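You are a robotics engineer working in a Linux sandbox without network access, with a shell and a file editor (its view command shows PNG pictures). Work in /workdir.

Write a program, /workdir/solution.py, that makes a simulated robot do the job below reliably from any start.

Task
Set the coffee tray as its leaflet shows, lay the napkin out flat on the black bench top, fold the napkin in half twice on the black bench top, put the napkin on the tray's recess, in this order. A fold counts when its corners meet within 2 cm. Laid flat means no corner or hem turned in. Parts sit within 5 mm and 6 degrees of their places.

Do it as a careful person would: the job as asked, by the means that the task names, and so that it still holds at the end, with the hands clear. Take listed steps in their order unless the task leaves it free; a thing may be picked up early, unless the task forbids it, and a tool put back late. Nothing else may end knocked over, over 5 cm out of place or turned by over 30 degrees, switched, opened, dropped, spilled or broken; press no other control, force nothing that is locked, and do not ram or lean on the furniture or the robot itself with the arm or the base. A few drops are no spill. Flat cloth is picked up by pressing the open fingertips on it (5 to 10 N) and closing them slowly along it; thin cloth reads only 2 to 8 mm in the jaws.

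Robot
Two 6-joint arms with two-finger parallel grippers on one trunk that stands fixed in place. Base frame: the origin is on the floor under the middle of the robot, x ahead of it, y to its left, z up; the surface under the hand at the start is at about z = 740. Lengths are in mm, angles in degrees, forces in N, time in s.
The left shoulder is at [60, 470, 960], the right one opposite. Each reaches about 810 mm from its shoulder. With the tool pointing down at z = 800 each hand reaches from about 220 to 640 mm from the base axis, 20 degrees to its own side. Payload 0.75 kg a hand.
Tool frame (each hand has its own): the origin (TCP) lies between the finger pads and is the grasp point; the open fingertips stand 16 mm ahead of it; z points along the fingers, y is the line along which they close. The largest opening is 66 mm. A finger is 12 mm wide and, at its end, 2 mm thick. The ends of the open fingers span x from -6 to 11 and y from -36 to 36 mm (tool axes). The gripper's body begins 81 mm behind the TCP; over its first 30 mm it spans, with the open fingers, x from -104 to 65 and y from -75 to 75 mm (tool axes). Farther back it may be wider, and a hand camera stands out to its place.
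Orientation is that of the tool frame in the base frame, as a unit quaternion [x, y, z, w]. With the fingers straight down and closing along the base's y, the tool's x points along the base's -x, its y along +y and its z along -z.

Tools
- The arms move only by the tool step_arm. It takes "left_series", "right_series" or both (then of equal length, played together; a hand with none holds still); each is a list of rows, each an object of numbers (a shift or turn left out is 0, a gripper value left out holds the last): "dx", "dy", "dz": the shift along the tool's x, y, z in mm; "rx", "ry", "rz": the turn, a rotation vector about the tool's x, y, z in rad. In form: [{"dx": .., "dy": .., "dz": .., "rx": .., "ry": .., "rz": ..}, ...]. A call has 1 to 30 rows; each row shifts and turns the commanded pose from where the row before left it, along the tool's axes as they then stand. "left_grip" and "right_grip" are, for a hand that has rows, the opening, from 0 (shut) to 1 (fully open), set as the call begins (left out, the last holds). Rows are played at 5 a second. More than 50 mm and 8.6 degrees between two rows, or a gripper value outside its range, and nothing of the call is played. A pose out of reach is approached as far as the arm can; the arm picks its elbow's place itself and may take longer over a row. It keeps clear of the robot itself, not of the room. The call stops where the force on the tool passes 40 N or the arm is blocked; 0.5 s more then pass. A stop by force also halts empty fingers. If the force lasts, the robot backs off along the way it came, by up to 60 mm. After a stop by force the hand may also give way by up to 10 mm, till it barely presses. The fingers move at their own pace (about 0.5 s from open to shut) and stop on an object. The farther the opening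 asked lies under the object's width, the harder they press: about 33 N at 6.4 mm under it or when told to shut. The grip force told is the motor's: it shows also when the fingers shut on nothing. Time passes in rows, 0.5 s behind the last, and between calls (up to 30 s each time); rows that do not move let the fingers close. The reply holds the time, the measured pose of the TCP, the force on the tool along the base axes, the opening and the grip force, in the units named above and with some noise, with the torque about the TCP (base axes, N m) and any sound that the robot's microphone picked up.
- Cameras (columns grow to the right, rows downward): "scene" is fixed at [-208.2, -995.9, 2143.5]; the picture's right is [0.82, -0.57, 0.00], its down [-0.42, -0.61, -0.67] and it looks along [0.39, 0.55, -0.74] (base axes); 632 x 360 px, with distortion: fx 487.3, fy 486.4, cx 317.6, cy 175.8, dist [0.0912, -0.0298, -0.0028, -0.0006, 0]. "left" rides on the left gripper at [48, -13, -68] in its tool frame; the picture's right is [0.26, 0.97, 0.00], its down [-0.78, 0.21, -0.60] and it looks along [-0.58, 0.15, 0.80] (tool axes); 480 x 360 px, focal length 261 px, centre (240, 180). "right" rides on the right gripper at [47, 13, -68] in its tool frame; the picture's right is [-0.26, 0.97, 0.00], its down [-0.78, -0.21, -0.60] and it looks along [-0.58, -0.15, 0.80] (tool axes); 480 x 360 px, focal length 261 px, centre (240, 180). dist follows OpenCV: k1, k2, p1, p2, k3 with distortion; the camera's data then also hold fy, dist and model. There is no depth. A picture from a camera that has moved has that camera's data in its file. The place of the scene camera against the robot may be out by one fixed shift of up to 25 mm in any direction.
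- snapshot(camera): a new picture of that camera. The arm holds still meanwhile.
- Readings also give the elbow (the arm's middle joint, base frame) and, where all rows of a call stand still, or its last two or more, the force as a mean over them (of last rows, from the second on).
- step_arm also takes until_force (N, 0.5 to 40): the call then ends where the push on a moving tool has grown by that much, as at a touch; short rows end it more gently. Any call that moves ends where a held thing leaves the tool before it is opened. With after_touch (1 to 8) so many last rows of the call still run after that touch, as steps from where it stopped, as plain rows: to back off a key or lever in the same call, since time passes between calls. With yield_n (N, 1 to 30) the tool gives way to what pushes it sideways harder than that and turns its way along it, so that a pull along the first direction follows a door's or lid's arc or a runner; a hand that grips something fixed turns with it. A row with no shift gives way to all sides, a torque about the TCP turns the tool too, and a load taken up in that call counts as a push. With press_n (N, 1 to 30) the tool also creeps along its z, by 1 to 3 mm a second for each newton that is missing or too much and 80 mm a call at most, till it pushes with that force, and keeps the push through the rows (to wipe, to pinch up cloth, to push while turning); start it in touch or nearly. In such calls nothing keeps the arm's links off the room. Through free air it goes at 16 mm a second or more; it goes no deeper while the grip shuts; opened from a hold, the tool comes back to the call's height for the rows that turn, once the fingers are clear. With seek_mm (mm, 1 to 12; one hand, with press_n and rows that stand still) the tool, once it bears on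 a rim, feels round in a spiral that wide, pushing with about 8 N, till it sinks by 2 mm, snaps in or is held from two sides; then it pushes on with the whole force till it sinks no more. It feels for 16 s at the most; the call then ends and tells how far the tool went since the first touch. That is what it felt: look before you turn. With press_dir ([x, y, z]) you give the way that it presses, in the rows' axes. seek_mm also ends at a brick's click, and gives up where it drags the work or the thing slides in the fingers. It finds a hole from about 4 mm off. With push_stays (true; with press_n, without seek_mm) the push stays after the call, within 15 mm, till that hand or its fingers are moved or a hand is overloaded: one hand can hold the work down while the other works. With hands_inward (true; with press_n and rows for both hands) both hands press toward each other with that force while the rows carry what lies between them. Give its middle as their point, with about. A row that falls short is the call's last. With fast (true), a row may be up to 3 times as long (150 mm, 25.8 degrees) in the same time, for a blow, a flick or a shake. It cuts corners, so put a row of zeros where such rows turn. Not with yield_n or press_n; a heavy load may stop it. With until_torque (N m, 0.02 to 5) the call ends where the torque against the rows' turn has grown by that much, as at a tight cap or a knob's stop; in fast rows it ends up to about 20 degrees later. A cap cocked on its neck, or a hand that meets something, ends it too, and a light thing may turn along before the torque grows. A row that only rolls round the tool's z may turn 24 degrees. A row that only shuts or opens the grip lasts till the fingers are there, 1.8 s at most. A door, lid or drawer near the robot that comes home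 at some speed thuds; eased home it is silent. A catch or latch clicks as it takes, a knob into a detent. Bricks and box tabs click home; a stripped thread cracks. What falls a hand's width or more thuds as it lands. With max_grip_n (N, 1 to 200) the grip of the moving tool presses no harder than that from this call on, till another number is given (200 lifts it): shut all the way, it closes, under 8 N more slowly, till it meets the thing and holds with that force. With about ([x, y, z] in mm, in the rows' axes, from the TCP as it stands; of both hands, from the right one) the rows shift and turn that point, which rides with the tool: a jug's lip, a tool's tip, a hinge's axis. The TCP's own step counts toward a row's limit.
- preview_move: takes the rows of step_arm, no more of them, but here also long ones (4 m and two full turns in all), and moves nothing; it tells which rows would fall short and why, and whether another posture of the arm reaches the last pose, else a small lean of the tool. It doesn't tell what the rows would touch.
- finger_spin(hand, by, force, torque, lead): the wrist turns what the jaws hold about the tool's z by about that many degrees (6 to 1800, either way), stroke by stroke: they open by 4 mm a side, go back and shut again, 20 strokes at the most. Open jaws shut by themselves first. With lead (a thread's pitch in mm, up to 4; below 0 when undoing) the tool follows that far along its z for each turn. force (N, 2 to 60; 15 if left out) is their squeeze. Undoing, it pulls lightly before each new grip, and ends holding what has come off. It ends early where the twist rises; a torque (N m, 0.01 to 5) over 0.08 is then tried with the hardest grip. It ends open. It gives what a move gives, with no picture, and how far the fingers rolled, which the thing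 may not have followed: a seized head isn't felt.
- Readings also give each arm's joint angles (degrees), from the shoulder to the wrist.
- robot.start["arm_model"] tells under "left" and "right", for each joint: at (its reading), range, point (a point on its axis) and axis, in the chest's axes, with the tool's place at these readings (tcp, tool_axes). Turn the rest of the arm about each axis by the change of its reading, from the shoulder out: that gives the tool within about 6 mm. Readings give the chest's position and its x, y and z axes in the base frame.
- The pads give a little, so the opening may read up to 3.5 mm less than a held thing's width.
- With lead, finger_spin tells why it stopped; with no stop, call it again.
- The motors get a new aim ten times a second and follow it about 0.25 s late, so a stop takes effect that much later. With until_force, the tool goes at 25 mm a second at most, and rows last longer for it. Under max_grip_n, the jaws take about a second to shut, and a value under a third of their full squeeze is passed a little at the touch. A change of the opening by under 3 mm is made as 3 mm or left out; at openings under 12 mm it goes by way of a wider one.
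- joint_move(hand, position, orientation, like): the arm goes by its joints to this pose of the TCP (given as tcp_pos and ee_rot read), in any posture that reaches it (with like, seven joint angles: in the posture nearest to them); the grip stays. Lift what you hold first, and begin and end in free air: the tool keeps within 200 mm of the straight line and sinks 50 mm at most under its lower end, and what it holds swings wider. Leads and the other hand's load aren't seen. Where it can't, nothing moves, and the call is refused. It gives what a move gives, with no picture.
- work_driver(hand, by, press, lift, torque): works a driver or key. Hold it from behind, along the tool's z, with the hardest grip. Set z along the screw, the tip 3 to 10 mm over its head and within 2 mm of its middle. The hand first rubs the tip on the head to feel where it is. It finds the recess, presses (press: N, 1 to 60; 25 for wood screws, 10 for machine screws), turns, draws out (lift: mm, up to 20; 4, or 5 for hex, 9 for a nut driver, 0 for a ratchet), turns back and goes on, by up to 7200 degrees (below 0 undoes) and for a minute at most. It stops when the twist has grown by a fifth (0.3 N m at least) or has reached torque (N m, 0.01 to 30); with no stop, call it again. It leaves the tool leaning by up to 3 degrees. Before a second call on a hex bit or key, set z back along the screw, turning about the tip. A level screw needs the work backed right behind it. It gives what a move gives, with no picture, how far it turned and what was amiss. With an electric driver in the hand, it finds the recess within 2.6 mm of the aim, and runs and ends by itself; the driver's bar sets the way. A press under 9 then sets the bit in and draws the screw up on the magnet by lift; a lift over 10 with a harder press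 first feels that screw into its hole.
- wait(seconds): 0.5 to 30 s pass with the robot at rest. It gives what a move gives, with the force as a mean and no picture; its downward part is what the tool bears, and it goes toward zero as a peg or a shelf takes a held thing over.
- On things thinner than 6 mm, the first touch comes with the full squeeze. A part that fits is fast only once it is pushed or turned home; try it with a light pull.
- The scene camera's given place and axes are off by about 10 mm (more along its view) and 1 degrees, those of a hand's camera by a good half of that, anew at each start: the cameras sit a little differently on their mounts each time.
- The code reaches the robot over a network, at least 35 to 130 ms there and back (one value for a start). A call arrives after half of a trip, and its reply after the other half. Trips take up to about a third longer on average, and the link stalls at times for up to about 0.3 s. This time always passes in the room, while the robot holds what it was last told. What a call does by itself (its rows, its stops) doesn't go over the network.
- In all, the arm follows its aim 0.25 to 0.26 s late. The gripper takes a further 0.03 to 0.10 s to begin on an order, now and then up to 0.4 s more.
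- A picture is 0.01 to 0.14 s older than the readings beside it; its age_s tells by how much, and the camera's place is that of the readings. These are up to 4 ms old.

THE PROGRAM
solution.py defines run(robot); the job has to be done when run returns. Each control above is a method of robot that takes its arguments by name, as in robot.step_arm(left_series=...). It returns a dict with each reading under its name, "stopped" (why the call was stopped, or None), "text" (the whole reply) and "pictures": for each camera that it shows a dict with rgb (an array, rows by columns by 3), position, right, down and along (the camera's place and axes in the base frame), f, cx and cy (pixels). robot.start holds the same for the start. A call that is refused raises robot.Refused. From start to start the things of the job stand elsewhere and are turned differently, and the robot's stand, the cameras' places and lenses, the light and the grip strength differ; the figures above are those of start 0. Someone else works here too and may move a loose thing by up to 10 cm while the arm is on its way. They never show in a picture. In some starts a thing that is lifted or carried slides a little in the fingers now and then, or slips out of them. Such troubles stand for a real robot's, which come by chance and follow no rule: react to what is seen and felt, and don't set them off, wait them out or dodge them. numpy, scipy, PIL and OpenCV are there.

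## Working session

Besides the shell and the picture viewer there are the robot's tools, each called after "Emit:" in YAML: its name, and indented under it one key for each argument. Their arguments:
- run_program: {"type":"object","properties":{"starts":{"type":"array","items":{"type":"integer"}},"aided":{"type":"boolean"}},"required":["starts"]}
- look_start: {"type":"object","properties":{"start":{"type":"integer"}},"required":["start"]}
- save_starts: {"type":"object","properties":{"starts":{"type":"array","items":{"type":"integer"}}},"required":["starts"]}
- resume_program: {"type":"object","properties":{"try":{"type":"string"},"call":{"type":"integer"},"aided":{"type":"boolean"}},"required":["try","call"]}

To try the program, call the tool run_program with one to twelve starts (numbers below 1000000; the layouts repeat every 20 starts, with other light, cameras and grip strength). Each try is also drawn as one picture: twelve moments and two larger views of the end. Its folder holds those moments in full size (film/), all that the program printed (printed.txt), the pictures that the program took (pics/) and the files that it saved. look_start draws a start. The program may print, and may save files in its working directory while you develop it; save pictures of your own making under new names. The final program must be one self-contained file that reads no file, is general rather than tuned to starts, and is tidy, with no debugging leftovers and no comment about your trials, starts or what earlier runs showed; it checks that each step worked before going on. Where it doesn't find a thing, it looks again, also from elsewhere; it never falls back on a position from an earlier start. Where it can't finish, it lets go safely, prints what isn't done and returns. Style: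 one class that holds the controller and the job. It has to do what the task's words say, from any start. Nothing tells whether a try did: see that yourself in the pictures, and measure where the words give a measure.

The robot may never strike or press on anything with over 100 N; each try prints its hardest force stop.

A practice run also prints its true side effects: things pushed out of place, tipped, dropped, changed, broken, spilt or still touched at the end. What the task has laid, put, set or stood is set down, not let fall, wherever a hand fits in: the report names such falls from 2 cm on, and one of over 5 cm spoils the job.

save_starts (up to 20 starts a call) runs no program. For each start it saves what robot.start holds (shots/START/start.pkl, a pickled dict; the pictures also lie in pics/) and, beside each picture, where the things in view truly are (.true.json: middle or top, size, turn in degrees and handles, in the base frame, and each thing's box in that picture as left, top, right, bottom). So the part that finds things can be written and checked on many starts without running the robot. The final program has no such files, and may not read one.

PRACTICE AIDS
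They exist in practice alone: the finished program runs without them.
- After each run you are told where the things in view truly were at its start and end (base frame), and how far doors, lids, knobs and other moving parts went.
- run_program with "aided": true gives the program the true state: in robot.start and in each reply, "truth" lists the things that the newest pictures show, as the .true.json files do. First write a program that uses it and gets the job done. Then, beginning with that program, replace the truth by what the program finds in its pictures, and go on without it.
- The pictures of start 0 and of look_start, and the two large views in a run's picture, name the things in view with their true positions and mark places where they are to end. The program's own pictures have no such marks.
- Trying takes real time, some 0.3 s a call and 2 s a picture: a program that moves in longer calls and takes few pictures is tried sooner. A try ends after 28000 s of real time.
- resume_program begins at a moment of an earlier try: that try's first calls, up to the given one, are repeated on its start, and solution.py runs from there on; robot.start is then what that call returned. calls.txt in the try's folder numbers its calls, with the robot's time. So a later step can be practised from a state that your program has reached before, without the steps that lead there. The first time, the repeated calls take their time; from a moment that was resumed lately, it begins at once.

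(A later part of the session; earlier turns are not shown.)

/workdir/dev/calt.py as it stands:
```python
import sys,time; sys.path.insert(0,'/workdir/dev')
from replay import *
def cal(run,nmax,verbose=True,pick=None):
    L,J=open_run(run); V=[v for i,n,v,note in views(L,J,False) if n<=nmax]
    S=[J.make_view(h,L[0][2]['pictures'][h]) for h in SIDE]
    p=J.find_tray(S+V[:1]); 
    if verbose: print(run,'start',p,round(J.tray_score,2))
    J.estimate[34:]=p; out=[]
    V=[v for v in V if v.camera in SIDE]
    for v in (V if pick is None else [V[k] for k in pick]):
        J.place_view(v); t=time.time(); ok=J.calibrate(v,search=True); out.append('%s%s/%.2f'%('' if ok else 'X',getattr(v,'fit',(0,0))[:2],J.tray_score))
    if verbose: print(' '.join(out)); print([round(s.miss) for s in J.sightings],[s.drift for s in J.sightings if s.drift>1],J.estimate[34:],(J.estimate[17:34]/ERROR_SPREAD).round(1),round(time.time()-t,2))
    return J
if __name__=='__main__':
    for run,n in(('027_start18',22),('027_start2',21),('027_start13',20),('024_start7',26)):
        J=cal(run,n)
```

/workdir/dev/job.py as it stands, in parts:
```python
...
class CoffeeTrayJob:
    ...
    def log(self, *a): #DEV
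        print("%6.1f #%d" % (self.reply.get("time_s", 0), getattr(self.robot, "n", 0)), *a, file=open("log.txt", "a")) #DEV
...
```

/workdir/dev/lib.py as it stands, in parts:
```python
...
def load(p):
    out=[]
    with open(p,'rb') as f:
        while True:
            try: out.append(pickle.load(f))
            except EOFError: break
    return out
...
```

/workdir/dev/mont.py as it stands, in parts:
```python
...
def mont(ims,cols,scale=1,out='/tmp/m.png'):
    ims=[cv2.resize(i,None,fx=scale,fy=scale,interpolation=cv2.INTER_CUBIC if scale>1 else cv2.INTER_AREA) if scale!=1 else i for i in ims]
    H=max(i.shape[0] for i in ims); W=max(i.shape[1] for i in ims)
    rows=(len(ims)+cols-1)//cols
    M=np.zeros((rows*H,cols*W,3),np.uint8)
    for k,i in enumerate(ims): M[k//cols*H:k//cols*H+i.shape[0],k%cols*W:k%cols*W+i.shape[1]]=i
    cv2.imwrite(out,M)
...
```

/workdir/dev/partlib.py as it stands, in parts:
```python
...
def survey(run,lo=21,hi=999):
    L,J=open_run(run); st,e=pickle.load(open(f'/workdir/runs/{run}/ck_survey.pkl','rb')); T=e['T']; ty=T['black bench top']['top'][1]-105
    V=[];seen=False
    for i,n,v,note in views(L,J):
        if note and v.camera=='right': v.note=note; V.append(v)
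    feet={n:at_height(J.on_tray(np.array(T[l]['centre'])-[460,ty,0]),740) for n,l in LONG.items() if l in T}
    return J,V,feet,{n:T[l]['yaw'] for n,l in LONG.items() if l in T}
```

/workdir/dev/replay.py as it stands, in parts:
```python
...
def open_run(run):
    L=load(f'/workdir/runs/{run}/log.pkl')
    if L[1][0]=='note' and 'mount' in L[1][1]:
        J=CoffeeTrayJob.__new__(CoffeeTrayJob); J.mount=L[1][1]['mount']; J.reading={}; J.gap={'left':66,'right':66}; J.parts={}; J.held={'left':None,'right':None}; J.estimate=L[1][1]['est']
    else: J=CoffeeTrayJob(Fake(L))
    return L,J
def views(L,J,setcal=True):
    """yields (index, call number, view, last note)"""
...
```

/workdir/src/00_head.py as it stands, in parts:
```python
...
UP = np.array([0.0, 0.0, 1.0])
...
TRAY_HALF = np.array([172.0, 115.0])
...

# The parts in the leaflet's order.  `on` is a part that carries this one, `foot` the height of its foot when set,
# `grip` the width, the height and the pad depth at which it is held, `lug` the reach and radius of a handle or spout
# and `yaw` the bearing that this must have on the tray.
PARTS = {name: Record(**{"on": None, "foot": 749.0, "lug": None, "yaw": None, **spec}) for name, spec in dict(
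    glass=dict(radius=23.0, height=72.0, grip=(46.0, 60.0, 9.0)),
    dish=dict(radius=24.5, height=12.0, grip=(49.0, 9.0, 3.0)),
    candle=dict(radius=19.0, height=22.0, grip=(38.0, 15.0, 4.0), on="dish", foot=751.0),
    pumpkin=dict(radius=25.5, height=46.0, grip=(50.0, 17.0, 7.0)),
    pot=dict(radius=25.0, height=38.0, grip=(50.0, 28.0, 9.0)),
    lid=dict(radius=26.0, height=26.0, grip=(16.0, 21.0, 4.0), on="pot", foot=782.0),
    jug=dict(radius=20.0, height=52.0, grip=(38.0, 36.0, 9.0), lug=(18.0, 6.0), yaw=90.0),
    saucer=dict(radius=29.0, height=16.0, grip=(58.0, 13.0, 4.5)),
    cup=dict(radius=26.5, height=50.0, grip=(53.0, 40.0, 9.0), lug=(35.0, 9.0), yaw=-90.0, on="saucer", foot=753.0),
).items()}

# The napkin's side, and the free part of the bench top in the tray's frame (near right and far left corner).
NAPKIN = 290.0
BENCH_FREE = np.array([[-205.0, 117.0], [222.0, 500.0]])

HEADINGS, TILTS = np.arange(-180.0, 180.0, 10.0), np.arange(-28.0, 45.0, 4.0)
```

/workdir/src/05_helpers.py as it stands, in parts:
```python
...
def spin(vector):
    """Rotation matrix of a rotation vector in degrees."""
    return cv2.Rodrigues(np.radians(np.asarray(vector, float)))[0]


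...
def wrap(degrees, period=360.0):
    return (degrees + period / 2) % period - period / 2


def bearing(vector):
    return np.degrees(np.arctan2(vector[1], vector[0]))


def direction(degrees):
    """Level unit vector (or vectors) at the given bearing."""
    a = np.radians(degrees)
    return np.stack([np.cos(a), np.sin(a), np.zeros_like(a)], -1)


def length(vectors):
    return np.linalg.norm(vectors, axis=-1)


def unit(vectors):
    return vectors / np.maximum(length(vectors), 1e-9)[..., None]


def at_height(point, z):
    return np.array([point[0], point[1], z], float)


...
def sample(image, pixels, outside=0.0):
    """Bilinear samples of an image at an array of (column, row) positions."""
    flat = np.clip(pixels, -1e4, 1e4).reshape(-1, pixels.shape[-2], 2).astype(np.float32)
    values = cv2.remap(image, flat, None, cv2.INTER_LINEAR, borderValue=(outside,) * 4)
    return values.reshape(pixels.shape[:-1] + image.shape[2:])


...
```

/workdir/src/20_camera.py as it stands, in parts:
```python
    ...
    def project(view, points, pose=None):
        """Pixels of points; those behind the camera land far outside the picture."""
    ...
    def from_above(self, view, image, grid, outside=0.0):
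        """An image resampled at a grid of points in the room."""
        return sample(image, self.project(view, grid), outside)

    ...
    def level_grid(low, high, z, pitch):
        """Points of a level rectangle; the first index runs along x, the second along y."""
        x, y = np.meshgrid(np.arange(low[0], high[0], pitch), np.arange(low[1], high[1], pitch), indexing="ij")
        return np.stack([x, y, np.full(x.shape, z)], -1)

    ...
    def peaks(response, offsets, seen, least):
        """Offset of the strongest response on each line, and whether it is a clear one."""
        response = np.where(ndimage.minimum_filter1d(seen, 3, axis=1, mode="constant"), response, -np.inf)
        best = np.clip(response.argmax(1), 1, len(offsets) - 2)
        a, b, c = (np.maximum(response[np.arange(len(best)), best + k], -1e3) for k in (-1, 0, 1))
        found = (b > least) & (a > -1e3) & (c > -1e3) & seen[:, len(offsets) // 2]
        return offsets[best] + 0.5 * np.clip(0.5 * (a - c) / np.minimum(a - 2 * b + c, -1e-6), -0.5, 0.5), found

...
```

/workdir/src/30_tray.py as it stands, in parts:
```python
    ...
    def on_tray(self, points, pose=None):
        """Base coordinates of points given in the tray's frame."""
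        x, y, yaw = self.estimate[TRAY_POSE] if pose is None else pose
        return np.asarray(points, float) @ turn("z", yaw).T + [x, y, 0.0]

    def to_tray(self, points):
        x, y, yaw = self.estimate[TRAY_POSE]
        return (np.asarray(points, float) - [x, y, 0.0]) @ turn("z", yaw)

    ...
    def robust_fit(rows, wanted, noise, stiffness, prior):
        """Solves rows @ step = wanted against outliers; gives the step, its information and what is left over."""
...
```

View /tmp/m.png

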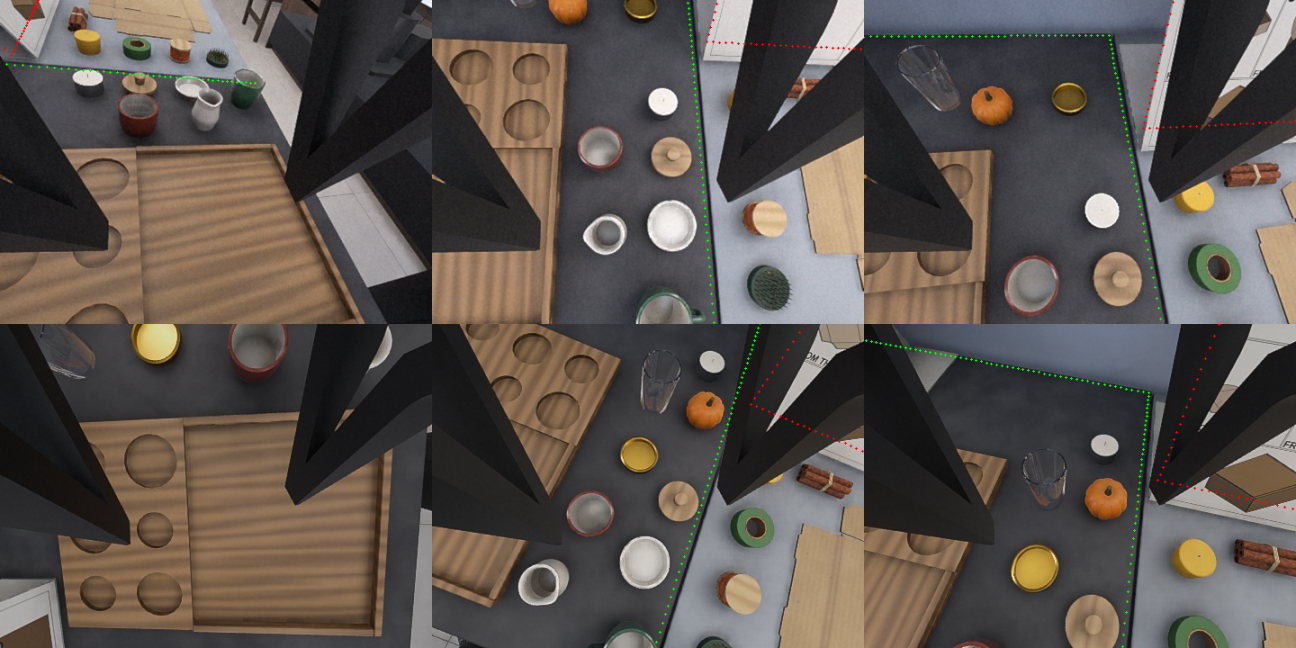

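```bash
cd /workdir; python3 - <<'E'
s=open('src/00_head.py').read()
a=s.index("# The parts in the leaflet's order."); b=s.index("# The napkin's side")
s=s[:a]+'''# The parts in the leaflet's order.
#   rim: height, then the radii of the edges seen there; bulge: half height of a rounded body
#   hue: log(R/G), log(G/B) and log brightness against the bench; patch: the radii between which that colour shows
#   grip: width, height and pad depth of the hold; lug: reach and radius of a handle or spout
#   on: the part that carries it; foot: the height of its foot when set; yaw and period: its turn when set
PARTS = {name: Record(**{"bulge": 0.0, "lug": None, "on": None, "foot": 749.0, "yaw": None, "period": 360.0, **spec})
         for name, spec in dict(
    glass=dict(radius=23.0, height=72.0, rim=(72.0, 21.3, 23.1), hue=(0.0, 0.0, 0.1), patch=(0, 20), grip=(45, 60, 9)),
    dish=dict(radius=24.5, height=12.0, rim=(11.5, 22.0, 24.8), hue=(0.23, 0.8, 0.4), patch=(0, 22), grip=(49, 9, 3)),
    candle=dict(radius=19.0, height=22.0, rim=(22.0, 19.1), hue=(0.02, 0.08, 1.1), patch=(0, 18), grip=(38, 16, 5),
                on="dish", foot=751.0),
    pumpkin=dict(radius=25.5, height=46.0, rim=(17.0, 25.0), hue=(0.55, 0.85, 0.45), patch=(6, 22), grip=(49, 18, 6),
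                 bulge=16.0, yaw=0.0, period=36.0),
    pot=dict(radius=25.0, height=38.0, rim=(38.0, 22.0, 24.8), hue=(0.42, 0.1, 0.2), patch=(22.5, 25), grip=(49, 28, 9)),
    lid=dict(radius=26.0, height=26.0, rim=(12.0, 26.0), hue=(0.15, 0.24, 0.65), patch=(0, 24), grip=(17, 21, 4),
             on="pot", foot=782.0),
    jug=dict(radius=20.5, height=52.0, rim=(52.0, 15.0, 18.3), hue=(0.02, 0.08, 1.0), patch=(15, 18), grip=(41, 24, 9),
             lug=(18.0, 6.0), yaw=90.0),
    saucer=dict(radius=29.0, height=16.0, rim=(16.0, 29.1), hue=(0.02, 0.08, 1.0), patch=(0, 28), grip=(57, 13, 4)),
    cup=dict(radius=26.5, height=50.0, rim=(50.0, 23.8, 26.7), hue=(-0.22, 0.14, 0.2), patch=(24, 26.5), grip=(53, 40, 9),
             lug=(35.0, 9.0), yaw=-90.0, on="saucer", foot=753.0),
).items()}

'''+s[b:]
open('src/00_head.py','w').write(s)
E
cat > src/42_parts_see.py <<'E'

    # ---------------------------------------------------------------- seeing the parts

    @staticmethod
    def hues(view):
        """The picture as log(R/G), log(G/B) and log brightness, each counted from the black bench's."""
        if not hasattr(view, "hues"):
            red, green, blue = np.log(view.rgb + 8).transpose(2, 0, 1)
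            hues = np.dstack([red - green, green - blue, (red + green + blue) / 3])
            grey = hues[(view.free > 0) & (np.abs(hues[..., 0]) < 0.13) & (hues[..., 1] < 0.08) & (hues[..., 2] < 4.9)]
            view.hues = hues - (np.median(grey, 0) if len(grey) > 3000 else np.float32([0.0, -0.07, 4.3]))
        return view.hues

    @staticmethod
    def likeness(hues, hue):
        """How well colours match a part's, from 0 to 1."""
        spread = np.array([0.07 + 0.4 * abs(hue[0]), 0.1 + 0.5 * abs(hue[1]), 0.6], np.float32)
        return np.exp(-0.5 * np.sum(((hues - np.float32(hue)) / spread) ** 2, -1))

    def rim_scores(self, name, views, grid):
        """How well a part's rim and colour show in the pictures, for its foot at each point of a 1 mm grid."""
        spec = PARTS[name]
        offsets = self.level_grid((-32, -32), (33, 33), 0.0, 1.0)
        radii, angles = length(offsets), 2 * np.radians(bearing(offsets.T).T)
        ring = np.float32(sum(np.exp(-0.5 * ((radii - radius) / (0.6 + 0.1 * spec.bulge)) ** 2) for radius in spec.rim[1:]))
        patch = np.float32((radii >= spec.patch[0]) & (radii <= spec.patch[1]))
        layers = np.zeros((4,) + grid.shape[:2], np.float32)
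        for view in views:
            points = grid + spec.rim[0] * UP
            seen = self.from_above(view, view.free, points) * np.clip((480 - length(points - view.eye)) / 150, 0, 1)
            hues = self.from_above(view, self.hues(view), points)
            dx, dy = np.gradient(hues, axis=(0, 1))
            power = np.sum(dx * dx + dy * dy, 2) + 0.03 ** 2
            layers += seen * np.array([np.sum(dx * dx - dy * dy, 2) / power, np.sum(2 * dx * dy, 2) / power,
                                       self.likeness(hues, spec.hue), np.ones_like(power)])

        def mean(layer, kernel, whole):
            total, seen = (cv2.filter2D(a, -1, np.float32(k), borderType=cv2.BORDER_CONSTANT)
                           for a, k in ((layer, kernel), (layers[3], whole)))
            return total / (seen + 0.15 * whole.sum())

        return (mean(layers[0], ring * np.cos(angles), ring) + mean(layers[1], ring * np.sin(angles), ring),
                mean(layers[2], patch, patch))

    @staticmethod
    def rim_points(spec, pose, radius, eye, count=60):
        """Points of a part's rim, or of a rounded part's outline, as seen from `eye`; `pose` is foot and lean."""
        axes, ring = spin([pose[3], pose[4], 0.0]), direction(np.arange(count) * 360.0 / count)
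        middle = pose[:3] + spec.rim[0] * axes[:, 2]
        sight = (middle - eye) @ axes
        rise = np.arctan(-spec.bulge / radius * (ring @ sight) / sight[2])[:, None]
        return middle + (radius * np.cos(rise) * ring + spec.bulge * np.sin(rise) * UP) @ axes.T

    def rim_strength(self, view, spec, pose, offsets, count=60):
        """Strength of the rim's edges around a part at radial offsets, and where they are in sight."""
        strength, seen = 0.0, True
        for radius in spec.rim[1:]:
            inner, outer = (self.project(view, self.rim_points(spec, pose, radius + k, view.eye, count)) for k in (0, 1))
            lines = inner[:, None] + offsets[:, None] * (outer - inner)[:, None]
            slope = length(np.gradient(sample(self.hues(view), lines), offsets, axis=1))
            strength, seen = strength + np.sqrt(slope), seen & (sample(view.free, lines) > 0.99)
        return strength / len(spec.rim[1:]), seen

    def fit_rim(self, name, views, foot, doubt, reach=3.0, lean=(0.0, 0.0)):
        """Fits a part's foot and lean, each within its `doubt`, to the rim in the pictures."""
        spec, start = PARTS[name], np.r_[foot, lean]
        pose, radius = start.copy(), np.mean(spec.rim[1:])
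        for reach in np.maximum(reach * np.array([1, 1, 0.6, 0.35, 0]), 1.3 + 0.06 * spec.bulge):
            rows, misses, shown = [], [], 0
            for view in views:
                offsets = np.arange(-reach - 0.5, reach + 0.6, 0.25)
                strength, seen = self.rim_strength(view, spec, pose, offsets)
                miss, found = self.peaks(strength, offsets, seen, 0.2)
                pixels, outer = (self.project(view, self.rim_points(spec, pose, radius + k, view.eye)) for k in (0, 1))
                normals = (np.roll(pixels, 1, 0) - np.roll(pixels, -1, 0))[:, ::-1] * [-1, 1]
                moved = [self.project(view, self.rim_points(spec, pose + 0.01 * e, radius, view.eye)) for e in np.eye(5)]
                slopes = np.sum((np.array(moved) - pixels) * normals, 2) / (0.01 * np.sum((outer - pixels) * normals, 1))
                rows.append(slopes.T[found])
                misses.append(miss[found])
                shown += seen[:, len(offsets) // 2].sum()
            step, _, left = self.robust_fit(np.vstack(rows), np.concatenate(misses), max(0.6, reach / 3),
                                            np.diag(1 / np.square(doubt)), start - pose)
            pose += step
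        share = np.sum(np.abs(left) < 0.45 + 0.04 * spec.bulge) / max(shown, 20)
        return Record(name=name, foot=pose[:3], lean=pose[3:], yaw=None, share=share, shown=shown)

    def find_yaw(self, part, views):
        """Bearing of the jug's spout, the cup's handle or a lobe of the pumpkin; None if it does not show."""
        spec, pose, axes = PARTS[part.name], np.r_[part.foot, part.lean], spin([*part.lean, 0.0])
        angles = np.arange(360.0)
        score, weight = np.zeros(360), np.full(360, 1e-3)

        def ring(view, radius, height, aside=0.0):
            points = radius * direction(angles) + aside * direction(angles + 90) + height * UP
            pixels = self.project(view, part.foot + points @ axes.T)
            return sample(self.hues(view), pixels), sample(view.free, pixels)

        for view in views:
            toward = direction(angles) @ unit(view.eye - part.foot - spec.rim[0] * UP)
            if part.name == "jug":
                offsets = np.arange(-2, 9, 0.25)
                strength, seen = self.rim_strength(view, spec, pose, offsets, 360)
                for aside in range(-44, 45, 2):
                    out = int(round(4 * (2 + 5.5 * max(0, 1 - abs(aside) / 42) ** 1.5)))
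                    score += np.roll((strength[:, out] - strength[:, 8]) * seen[:, out], -aside)
                    weight += np.roll(seen[:, out], -aside)
            elif part.name == "cup":
                for radius, height in ((31, 43), (35, 43), (39, 40), (41, 34)):
                    rings = [ring(view, radius, height, aside) for aside in (-7, -2, 0, 2, 7)]
                    seen = np.prod([free for _, free in rings], 0)
                    score += seen * sum(k * hues[:, 0] for k, (hues, _) in zip((1.5, -1, -1, -1, 1.5), rings))
                    weight += seen
            else:
                for radius, height in ((14, 32.5), (18, 30), (21, 27)):
                    hues, free = ring(view, radius, height)
                    ridges = ndimage.gaussian_filter1d(hues[:, 2], 2, mode="wrap")
                    ridges -= ndimage.uniform_filter1d(ridges, 36, mode="wrap")
                    wave = np.sum(free * np.clip(1 + toward, 0, 1) * ridges * np.exp(10j * np.radians(angles)))
                    score += np.real(wave * np.exp(-10j * np.radians(angles)))
                    weight += free.sum()
        score = ndimage.gaussian_filter1d(score / (weight + 0.1 * weight.max()), 2, mode="wrap")
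        part.yaw_score = score.max() #DEV
        return wrap(float(score.argmax())) if score.max() > {"jug": 0.04, "cup": 0.12, "pumpkin": 0.0}[part.name] else None
E
python3 dev/build.py; cat > /tmp/t.py <<'E'
import sys; sys.path.insert(0,'/workdir/dev')
from calt import *; from partlib import LONG
def dataset(run,n):
    J=cal(run,n,False); L,_=open_run(run); V=[v for i,k,v,note in views(L,J,False) if v.camera=='right' and k>n]
    st,e=pickle.load(open(f'/workdir/runs/{run}/ck_survey.pkl','rb')); T=e['T']; ty=T['black bench top']['top'][1]-105
    feet={n:at_height(J.on_tray(np.array(T[l]['centre'])-[460,ty,0]),740) for n,l in LONG.items()}; yaws={n:T[l]['yaw']+180*(n=='jug') for n,l in LONG.items()}
    feet['cup']-=8.5*direction(yaws['cup'])
    return J,V,feet,yaws
D=[dataset(*a) for a in(('027_start18',22),('027_start2',21),('027_start13',20))]
for n in PARTS:
  for J,V,feet,yaws in D:
    grid=J.on_tray(J.level_grid((-215,-315),(345,60),740,1.0)); t=time.time()
    ring,col=J.rim_scores(n,V[:4],grid); S=ring+col
    loc=J.to_tray(grid); S[(np.abs(loc[...,:2])<TRAY_HALF+12).all(-1)]=0
    near=length(grid-feet[n])<12; k=np.unravel_index(np.where(near,S,0).argmax(),S.shape); k2=np.unravel_index(np.where(near,0,S).argmax(),S.shape)
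    other=min(feet,key=lambda m:length(feet[m]-grid[k2])); 
    p=J.fit_rim(n,V[:4],grid[k],[3,3,.1,.1,.1]); msg=''
    if len(V)>4:
        v=V[4+list(LONG).index(n)]; p2=J.fit_rim(n,[v],grid[k],[3,3,.1,.1,.1]); p3=J.fit_rim(n,[v],grid[k],[3,3,5,10,10]); msg='close %s %.2f free %s %s'%((p2.foot-feet[n])[:2].round(1),p2.share,(p3.foot-feet[n]).round(1),p3.lean.round(1))
        if PARTS[n].yaw is not None: y=J.find_yaw(p2,[v]); msg+=' yaw %s %.2f'%(y and round(wrap(y-yaws[n],PARTS[n].period)),p2.yaw_score)
    if PARTS[n].yaw is not None: y=J.find_yaw(p,V[:4]); msg+=' Yaw %s %.2f'%(y and round(wrap(y-yaws[n],PARTS[n].period)),p.yaw_score)
    print(n,'%.2f+%.2f vs %.2f+%.2f %s(%d)'%(ring[k],col[k],ring[k2],col[k2],other,length(feet[other]-grid[k2])),(p.foot-feet[n])[:2].round(1),'%.2f'%p.share,msg)
print(time.time()-t)
E
python3 /tmp/t.py | sed 's/  */ /g'
```

```text
glass 0.38+0.77 vs 0.27+0.79 cup(42) [0.9 2.1] 0.33 close [0.7 1. ] 0.72 free [0.4 1.2 0.3] [ 0.2 -0.1]
glass 0.44+0.76 vs 0.17+0.90 pot(59) [ 1.7 -1.1] 0.44 close [ 0.4 -1.7] 0.75 free [ 1.7 -1.9 -0.7] [-0.2 -0.2]
glass 0.39+0.85 vs 0.11+0.91 jug(48) [ 1. -0.1] 0.49 
dish 0.81+0.58 vs 0.45+0.48 lid(3) [-2.4 1. ] 0.34 close [-2. 1.] 0.00 free [-2. 1. 0.] [0. 0.]
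dish 0.86+0.66 vs 0.40+0.56 dish(12) [ 0.1 -1.1] 0.58 close [-1.3 -2.3] 0.97 free [-0.3 -2.5 -1.6] [ 0.2 -0.5]
dish 0.85+0.80 vs 0.48+0.49 lid(3) [ 0.4 -1. ] 0.39 Traceback (most recent call last):
  File "/tmp/t.py", line 19, in <module>
    v=V[4+list(LONG).index(n)]; p2=J.fit_rim(n,[v],grid[k],[3,3,.1,.1,.1]); p3=J.fit_rim(n,[v],grid[k],[3,3,5,10,10]); msg='close %s %.2f free %s %s'%((p2.foot-feet[n])[:2].round(1),p2.share,(p3.foot-feet[n]).round(1),p3.lean.round(1))
      ~^^^^^^^^^^^^^^^^^^^^^^^
IndexError: list index out of range
```

```bash
cd /workdir; python3 - <<'E'
s=open('/tmp/t.py').read()
s=s.replace("V=[v for i,k,v,note in views(L,J,False) if v.camera=='right' and k>n]","V=[setattr(v,'name',(note or {}).get('name')) or v for i,k,v,note in views(L,J,False) if v.camera=='right' and k>n]")
s=s.replace("if len(V)>4:\n        v=V[4+list(LONG).index(n)];","if any(v.name==LONG[n] for v in V):\n        v=next(v for v in V if v.name==LONG[n]);")
open('/tmp/t.py','w').write(s)
E
python3 /tmp/t.py | sed 's/  */ /g'; cp /tmp/t.py dev/partt.py
```

```text
glass 0.38+0.77 vs 0.27+0.79 cup(42) [0.9 2.1] 0.33 close [0.7 1. ] 0.72 free [0.4 1.2 0.3] [ 0.2 -0.1]
glass 0.44+0.76 vs 0.17+0.90 pot(59) [ 1.7 -1.1] 0.44 close [ 0.4 -1.7] 0.75 free [ 1.7 -1.9 -0.7] [-0.2 -0.2]
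glass 0.39+0.85 vs 0.11+0.91 jug(48) [ 1. -0.1] 0.49 
dish 0.81+0.58 vs 0.45+0.48 lid(3) [-2.4 1. ] 0.34 
dish 0.86+0.66 vs 0.40+0.56 dish(12) [ 0.1 -1.1] 0.58 close [-1.3 -2.3] 0.97 free [-0.3 -2.5 -1.6] [ 0.2 -0.5]
dish 0.85+0.80 vs 0.48+0.49 lid(3) [ 0.4 -1. ] 0.39 
candle 0.91+0.94 vs 0.73+0.53 jug(3) [ 1. -0.2] 0.36 close [0.9 0.3] 0.58 free [0.3 0.2 3.2] [-0.9 -0.9]
candle 0.92+0.90 vs 0.37+0.90 saucer(10) [ 0.6 -0.8] 0.51 close [-0.6 -1.4] 1.00 free [-0.2 -1.3 0. ] [ 0.4 -1.2]
candle 0.92+0.90 vs 0.35+0.91 saucer(10) [ 2.2 -0.8] 0.42 
pumpkin 0.62+0.81 vs 0.44+0.79 pumpkin(12) [4.2 1.5] 0.34 close [5.5 1.6] 0.48 free [-0.7 0.4 6.9] [ -0.1 -11.3] yaw -2 0.00 Yaw -17 0.00
pumpkin 0.61+0.83 vs 0.41+0.82 pumpkin(12) [ 5.5 -0.9] 0.38 close [ 5.2 -2.8] 0.47 free [ 0.8 -2.4 6.9] [ -2.5 -13.6] yaw 11 0.00 Yaw 15 0.00
pumpkin 0.64+0.83 vs 0.78+0.44 dish(2) [ 4.5 -0.9] 0.43 Yaw -18 0.01
pot 0.83+0.78 vs 0.63+0.17 pumpkin(8) [0.3 0.8] 0.54 close [-0.5 0.2] 0.77 free [-1.7 -0.5 2.3] [-1.5 1. ]
pot 0.79+0.77 vs 0.56+0.19 pumpkin(6) [-0.9 -0.1] 0.52 close [-3.8 -0.5] 0.87 free [-3. -0.4 1.5] [-0.5 -1.9]
pot 0.79+0.77 vs 0.62+0.15 pumpkin(6) [ 0.3 -0.4] 0.51 
lid 0.91+0.88 vs 0.61+0.39 pot(1) [0.1 0.5] 0.68 close [0.2 0.5] 0.95 free [0.2 0.3 0.5] [-1.8 -1.5]
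lid 0.85+0.87 vs 0.54+0.47 pot(8) [-0.4 -0.3] 0.42 close [-0.3 -1.3] 0.98 free [ 0.1 -1.4 -0.5] [-0.2 -2.1]
lid 0.88+0.87 vs 0.30+0.76 lid(12) [ 0.6 -0.1] 0.51 
jug 0.82+0.89 vs 0.29+0.86 saucer(9) [-0.2 -0.2] 0.59 close [-0.3 -0.4] 0.83 free [-0.4 -0.9 0.7] [-0.8 -0.1] yaw 0 0.08 Yaw 0 0.12
jug 0.76+0.87 vs 0.29+0.84 saucer(12) [-0.1 -0.2] 0.50 close [-1. -1.2] 0.78 free [-1.8 -1.1 0.3] [0. 0.8] yaw 1 0.12 Yaw 1 0.06
jug 0.79+0.89 vs 0.31+0.89 saucer(7) [-0.1 -0. ] 0.58 Yaw 0 0.04
saucer 0.90+0.90 vs 0.54+0.53 cup(5) [-0.2 -0.4] 0.43 close [-0.3 -0.1] 0.88 free [-0.7 -0. 1.7] [-0.8 -0.2]
saucer 0.86+0.90 vs 0.55+0.50 cup(4) [-0.6 0.1] 0.41 close [-3.2 -1. ] 0.98 free [-3.3 -1. 0.3] [-0.1 -0.1]
saucer 0.90+0.91 vs 0.58+0.54 cup(6) [-0.1 -0.6] 0.57 
cup 0.74+0.72 vs 0.56+0.09 pot(6) [ 0.5 -0.5] 0.56 close [-0. -0.6] 0.52 free [-0.6 -0.8 2.8] [-0.6 -0.3] yaw -1 0.46 Yaw -1 0.41
cup 0.72+0.69 vs 0.55+0.05 pumpkin(18) [-1. -0.1] 0.47 close [-2.2 -0.6] 0.60 free [-2.3 -0.6 2.6] [ 0.4 -0.6] yaw -1 0.47 Yaw -2 0.46
cup 0.76+0.73 vs 0.64+0.08 pot(5) [-0.5 -0.7] 0.53 Yaw 0 0.43
0.23947453498840332
```

```bash
cd /workdir; python3 - <<'E'
s=open('dev/partt.py').read()
s=s[:s.index('for n in PARTS:')]
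open('dev/partt.py','w').write(s)
E
cat > /tmp/t.py <<'E'
import sys; sys.path.insert(0,'/workdir/dev')
from partt import *
sp=PARTS['pumpkin']; ims=[]
W=[(J,v,feet['pumpkin'],yaws['pumpkin']) for J,V,feet,yaws in D for v in V if length(v.eye-feet['pumpkin'])<330 and sample(v.free,J.project(v,feet['pumpkin']+[0,0,20]+30*direction(np.arange(0,360,30.)))).min()>.9]
for chroma in(0,1):
  for J,v,f,y in W:
    J.hues(v)
    if chroma: v.hues=v.hues*np.float32([1,1,0.0])
  for z,r,b in((17,25,16),(20,25,16),(22,25,14),(20,25,19),(18,25,19),(23,25,10)):
    sp.rim=(z,r); sp.bulge=b; E=[]
    for J,v,f,y in W:
        p=J.fit_rim('pumpkin',[v],f,[5,5,.1,.1,.1],5); d=unit(at_height(f-v.eye,0)); E.append([(p.foot-f)@d,p.share])
    E=np.array(E); print(chroma,z,r,b,E.mean(0),E.std(0),len(E))
sp.rim=(20,25); sp.bulge=19
for J,v,f,y in W[:12]:
    c=J.project(v,f+[0,0,20]).round().astype(int); s=int(34*261/length(v.eye-f)); M=np.float32([[100/s,0,100-c[0]*100/s],[0,100/s,100-c[1]*100/s]]); im=cv2.warpAffine(bgr(v.raw*1.3),M,(200,200),flags=cv2.INTER_CUBIC)
    for p in J.project(v,J.rim_points(sp,np.r_[f,0,0],25,v.eye)): cv2.circle(im,tuple(int(x) for x in (M@[*p,1]).round()),1,(0,255,0),-1)
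    for p in J.project(v,f+[0,0,31]+18*direction(y+np.arange(0,360,36.))): cv2.circle(im,tuple(int(x) for x in (M@[*p,1]).round()),2,(255,0,0),-1)
    ims.append(im[::-1,::-1].copy())
mont(ims,6)
E
python3 /tmp/t.py | sed 's/  */ /g'
```

```text
0 17 25 16 [-0.13 0.53] [1.2 0.04] 7
0 20 25 16 [1.33 0.54] [1.3 0.05] 7
0 22 25 14 [0.76 0.57] [1. 0.04] 7
0 20 25 19 [0.56 0.62] [0.63 0.09] 7
0 18 25 19 [2.26 0.54] [0.54 0.12] 7
0 23 25 10 [1.09 0.56] [1.47 0.04] 7
1 17 25 16 [0.83 0.54] [1.31 0.07] 7
1 20 25 16 [-0.63 0.61] [1.3 0.1] 7
1 22 25 14 [-1.14 0.59] [1.34 0.08] 7
1 20 25 19 [-0.64 0.66] [0.9 0.11] 7
1 18 25 19 [0.55 0.62] [0.87 0.07] 7
1 23 25 10 [-0.52 0.52] [1.07 0.09] 7
```

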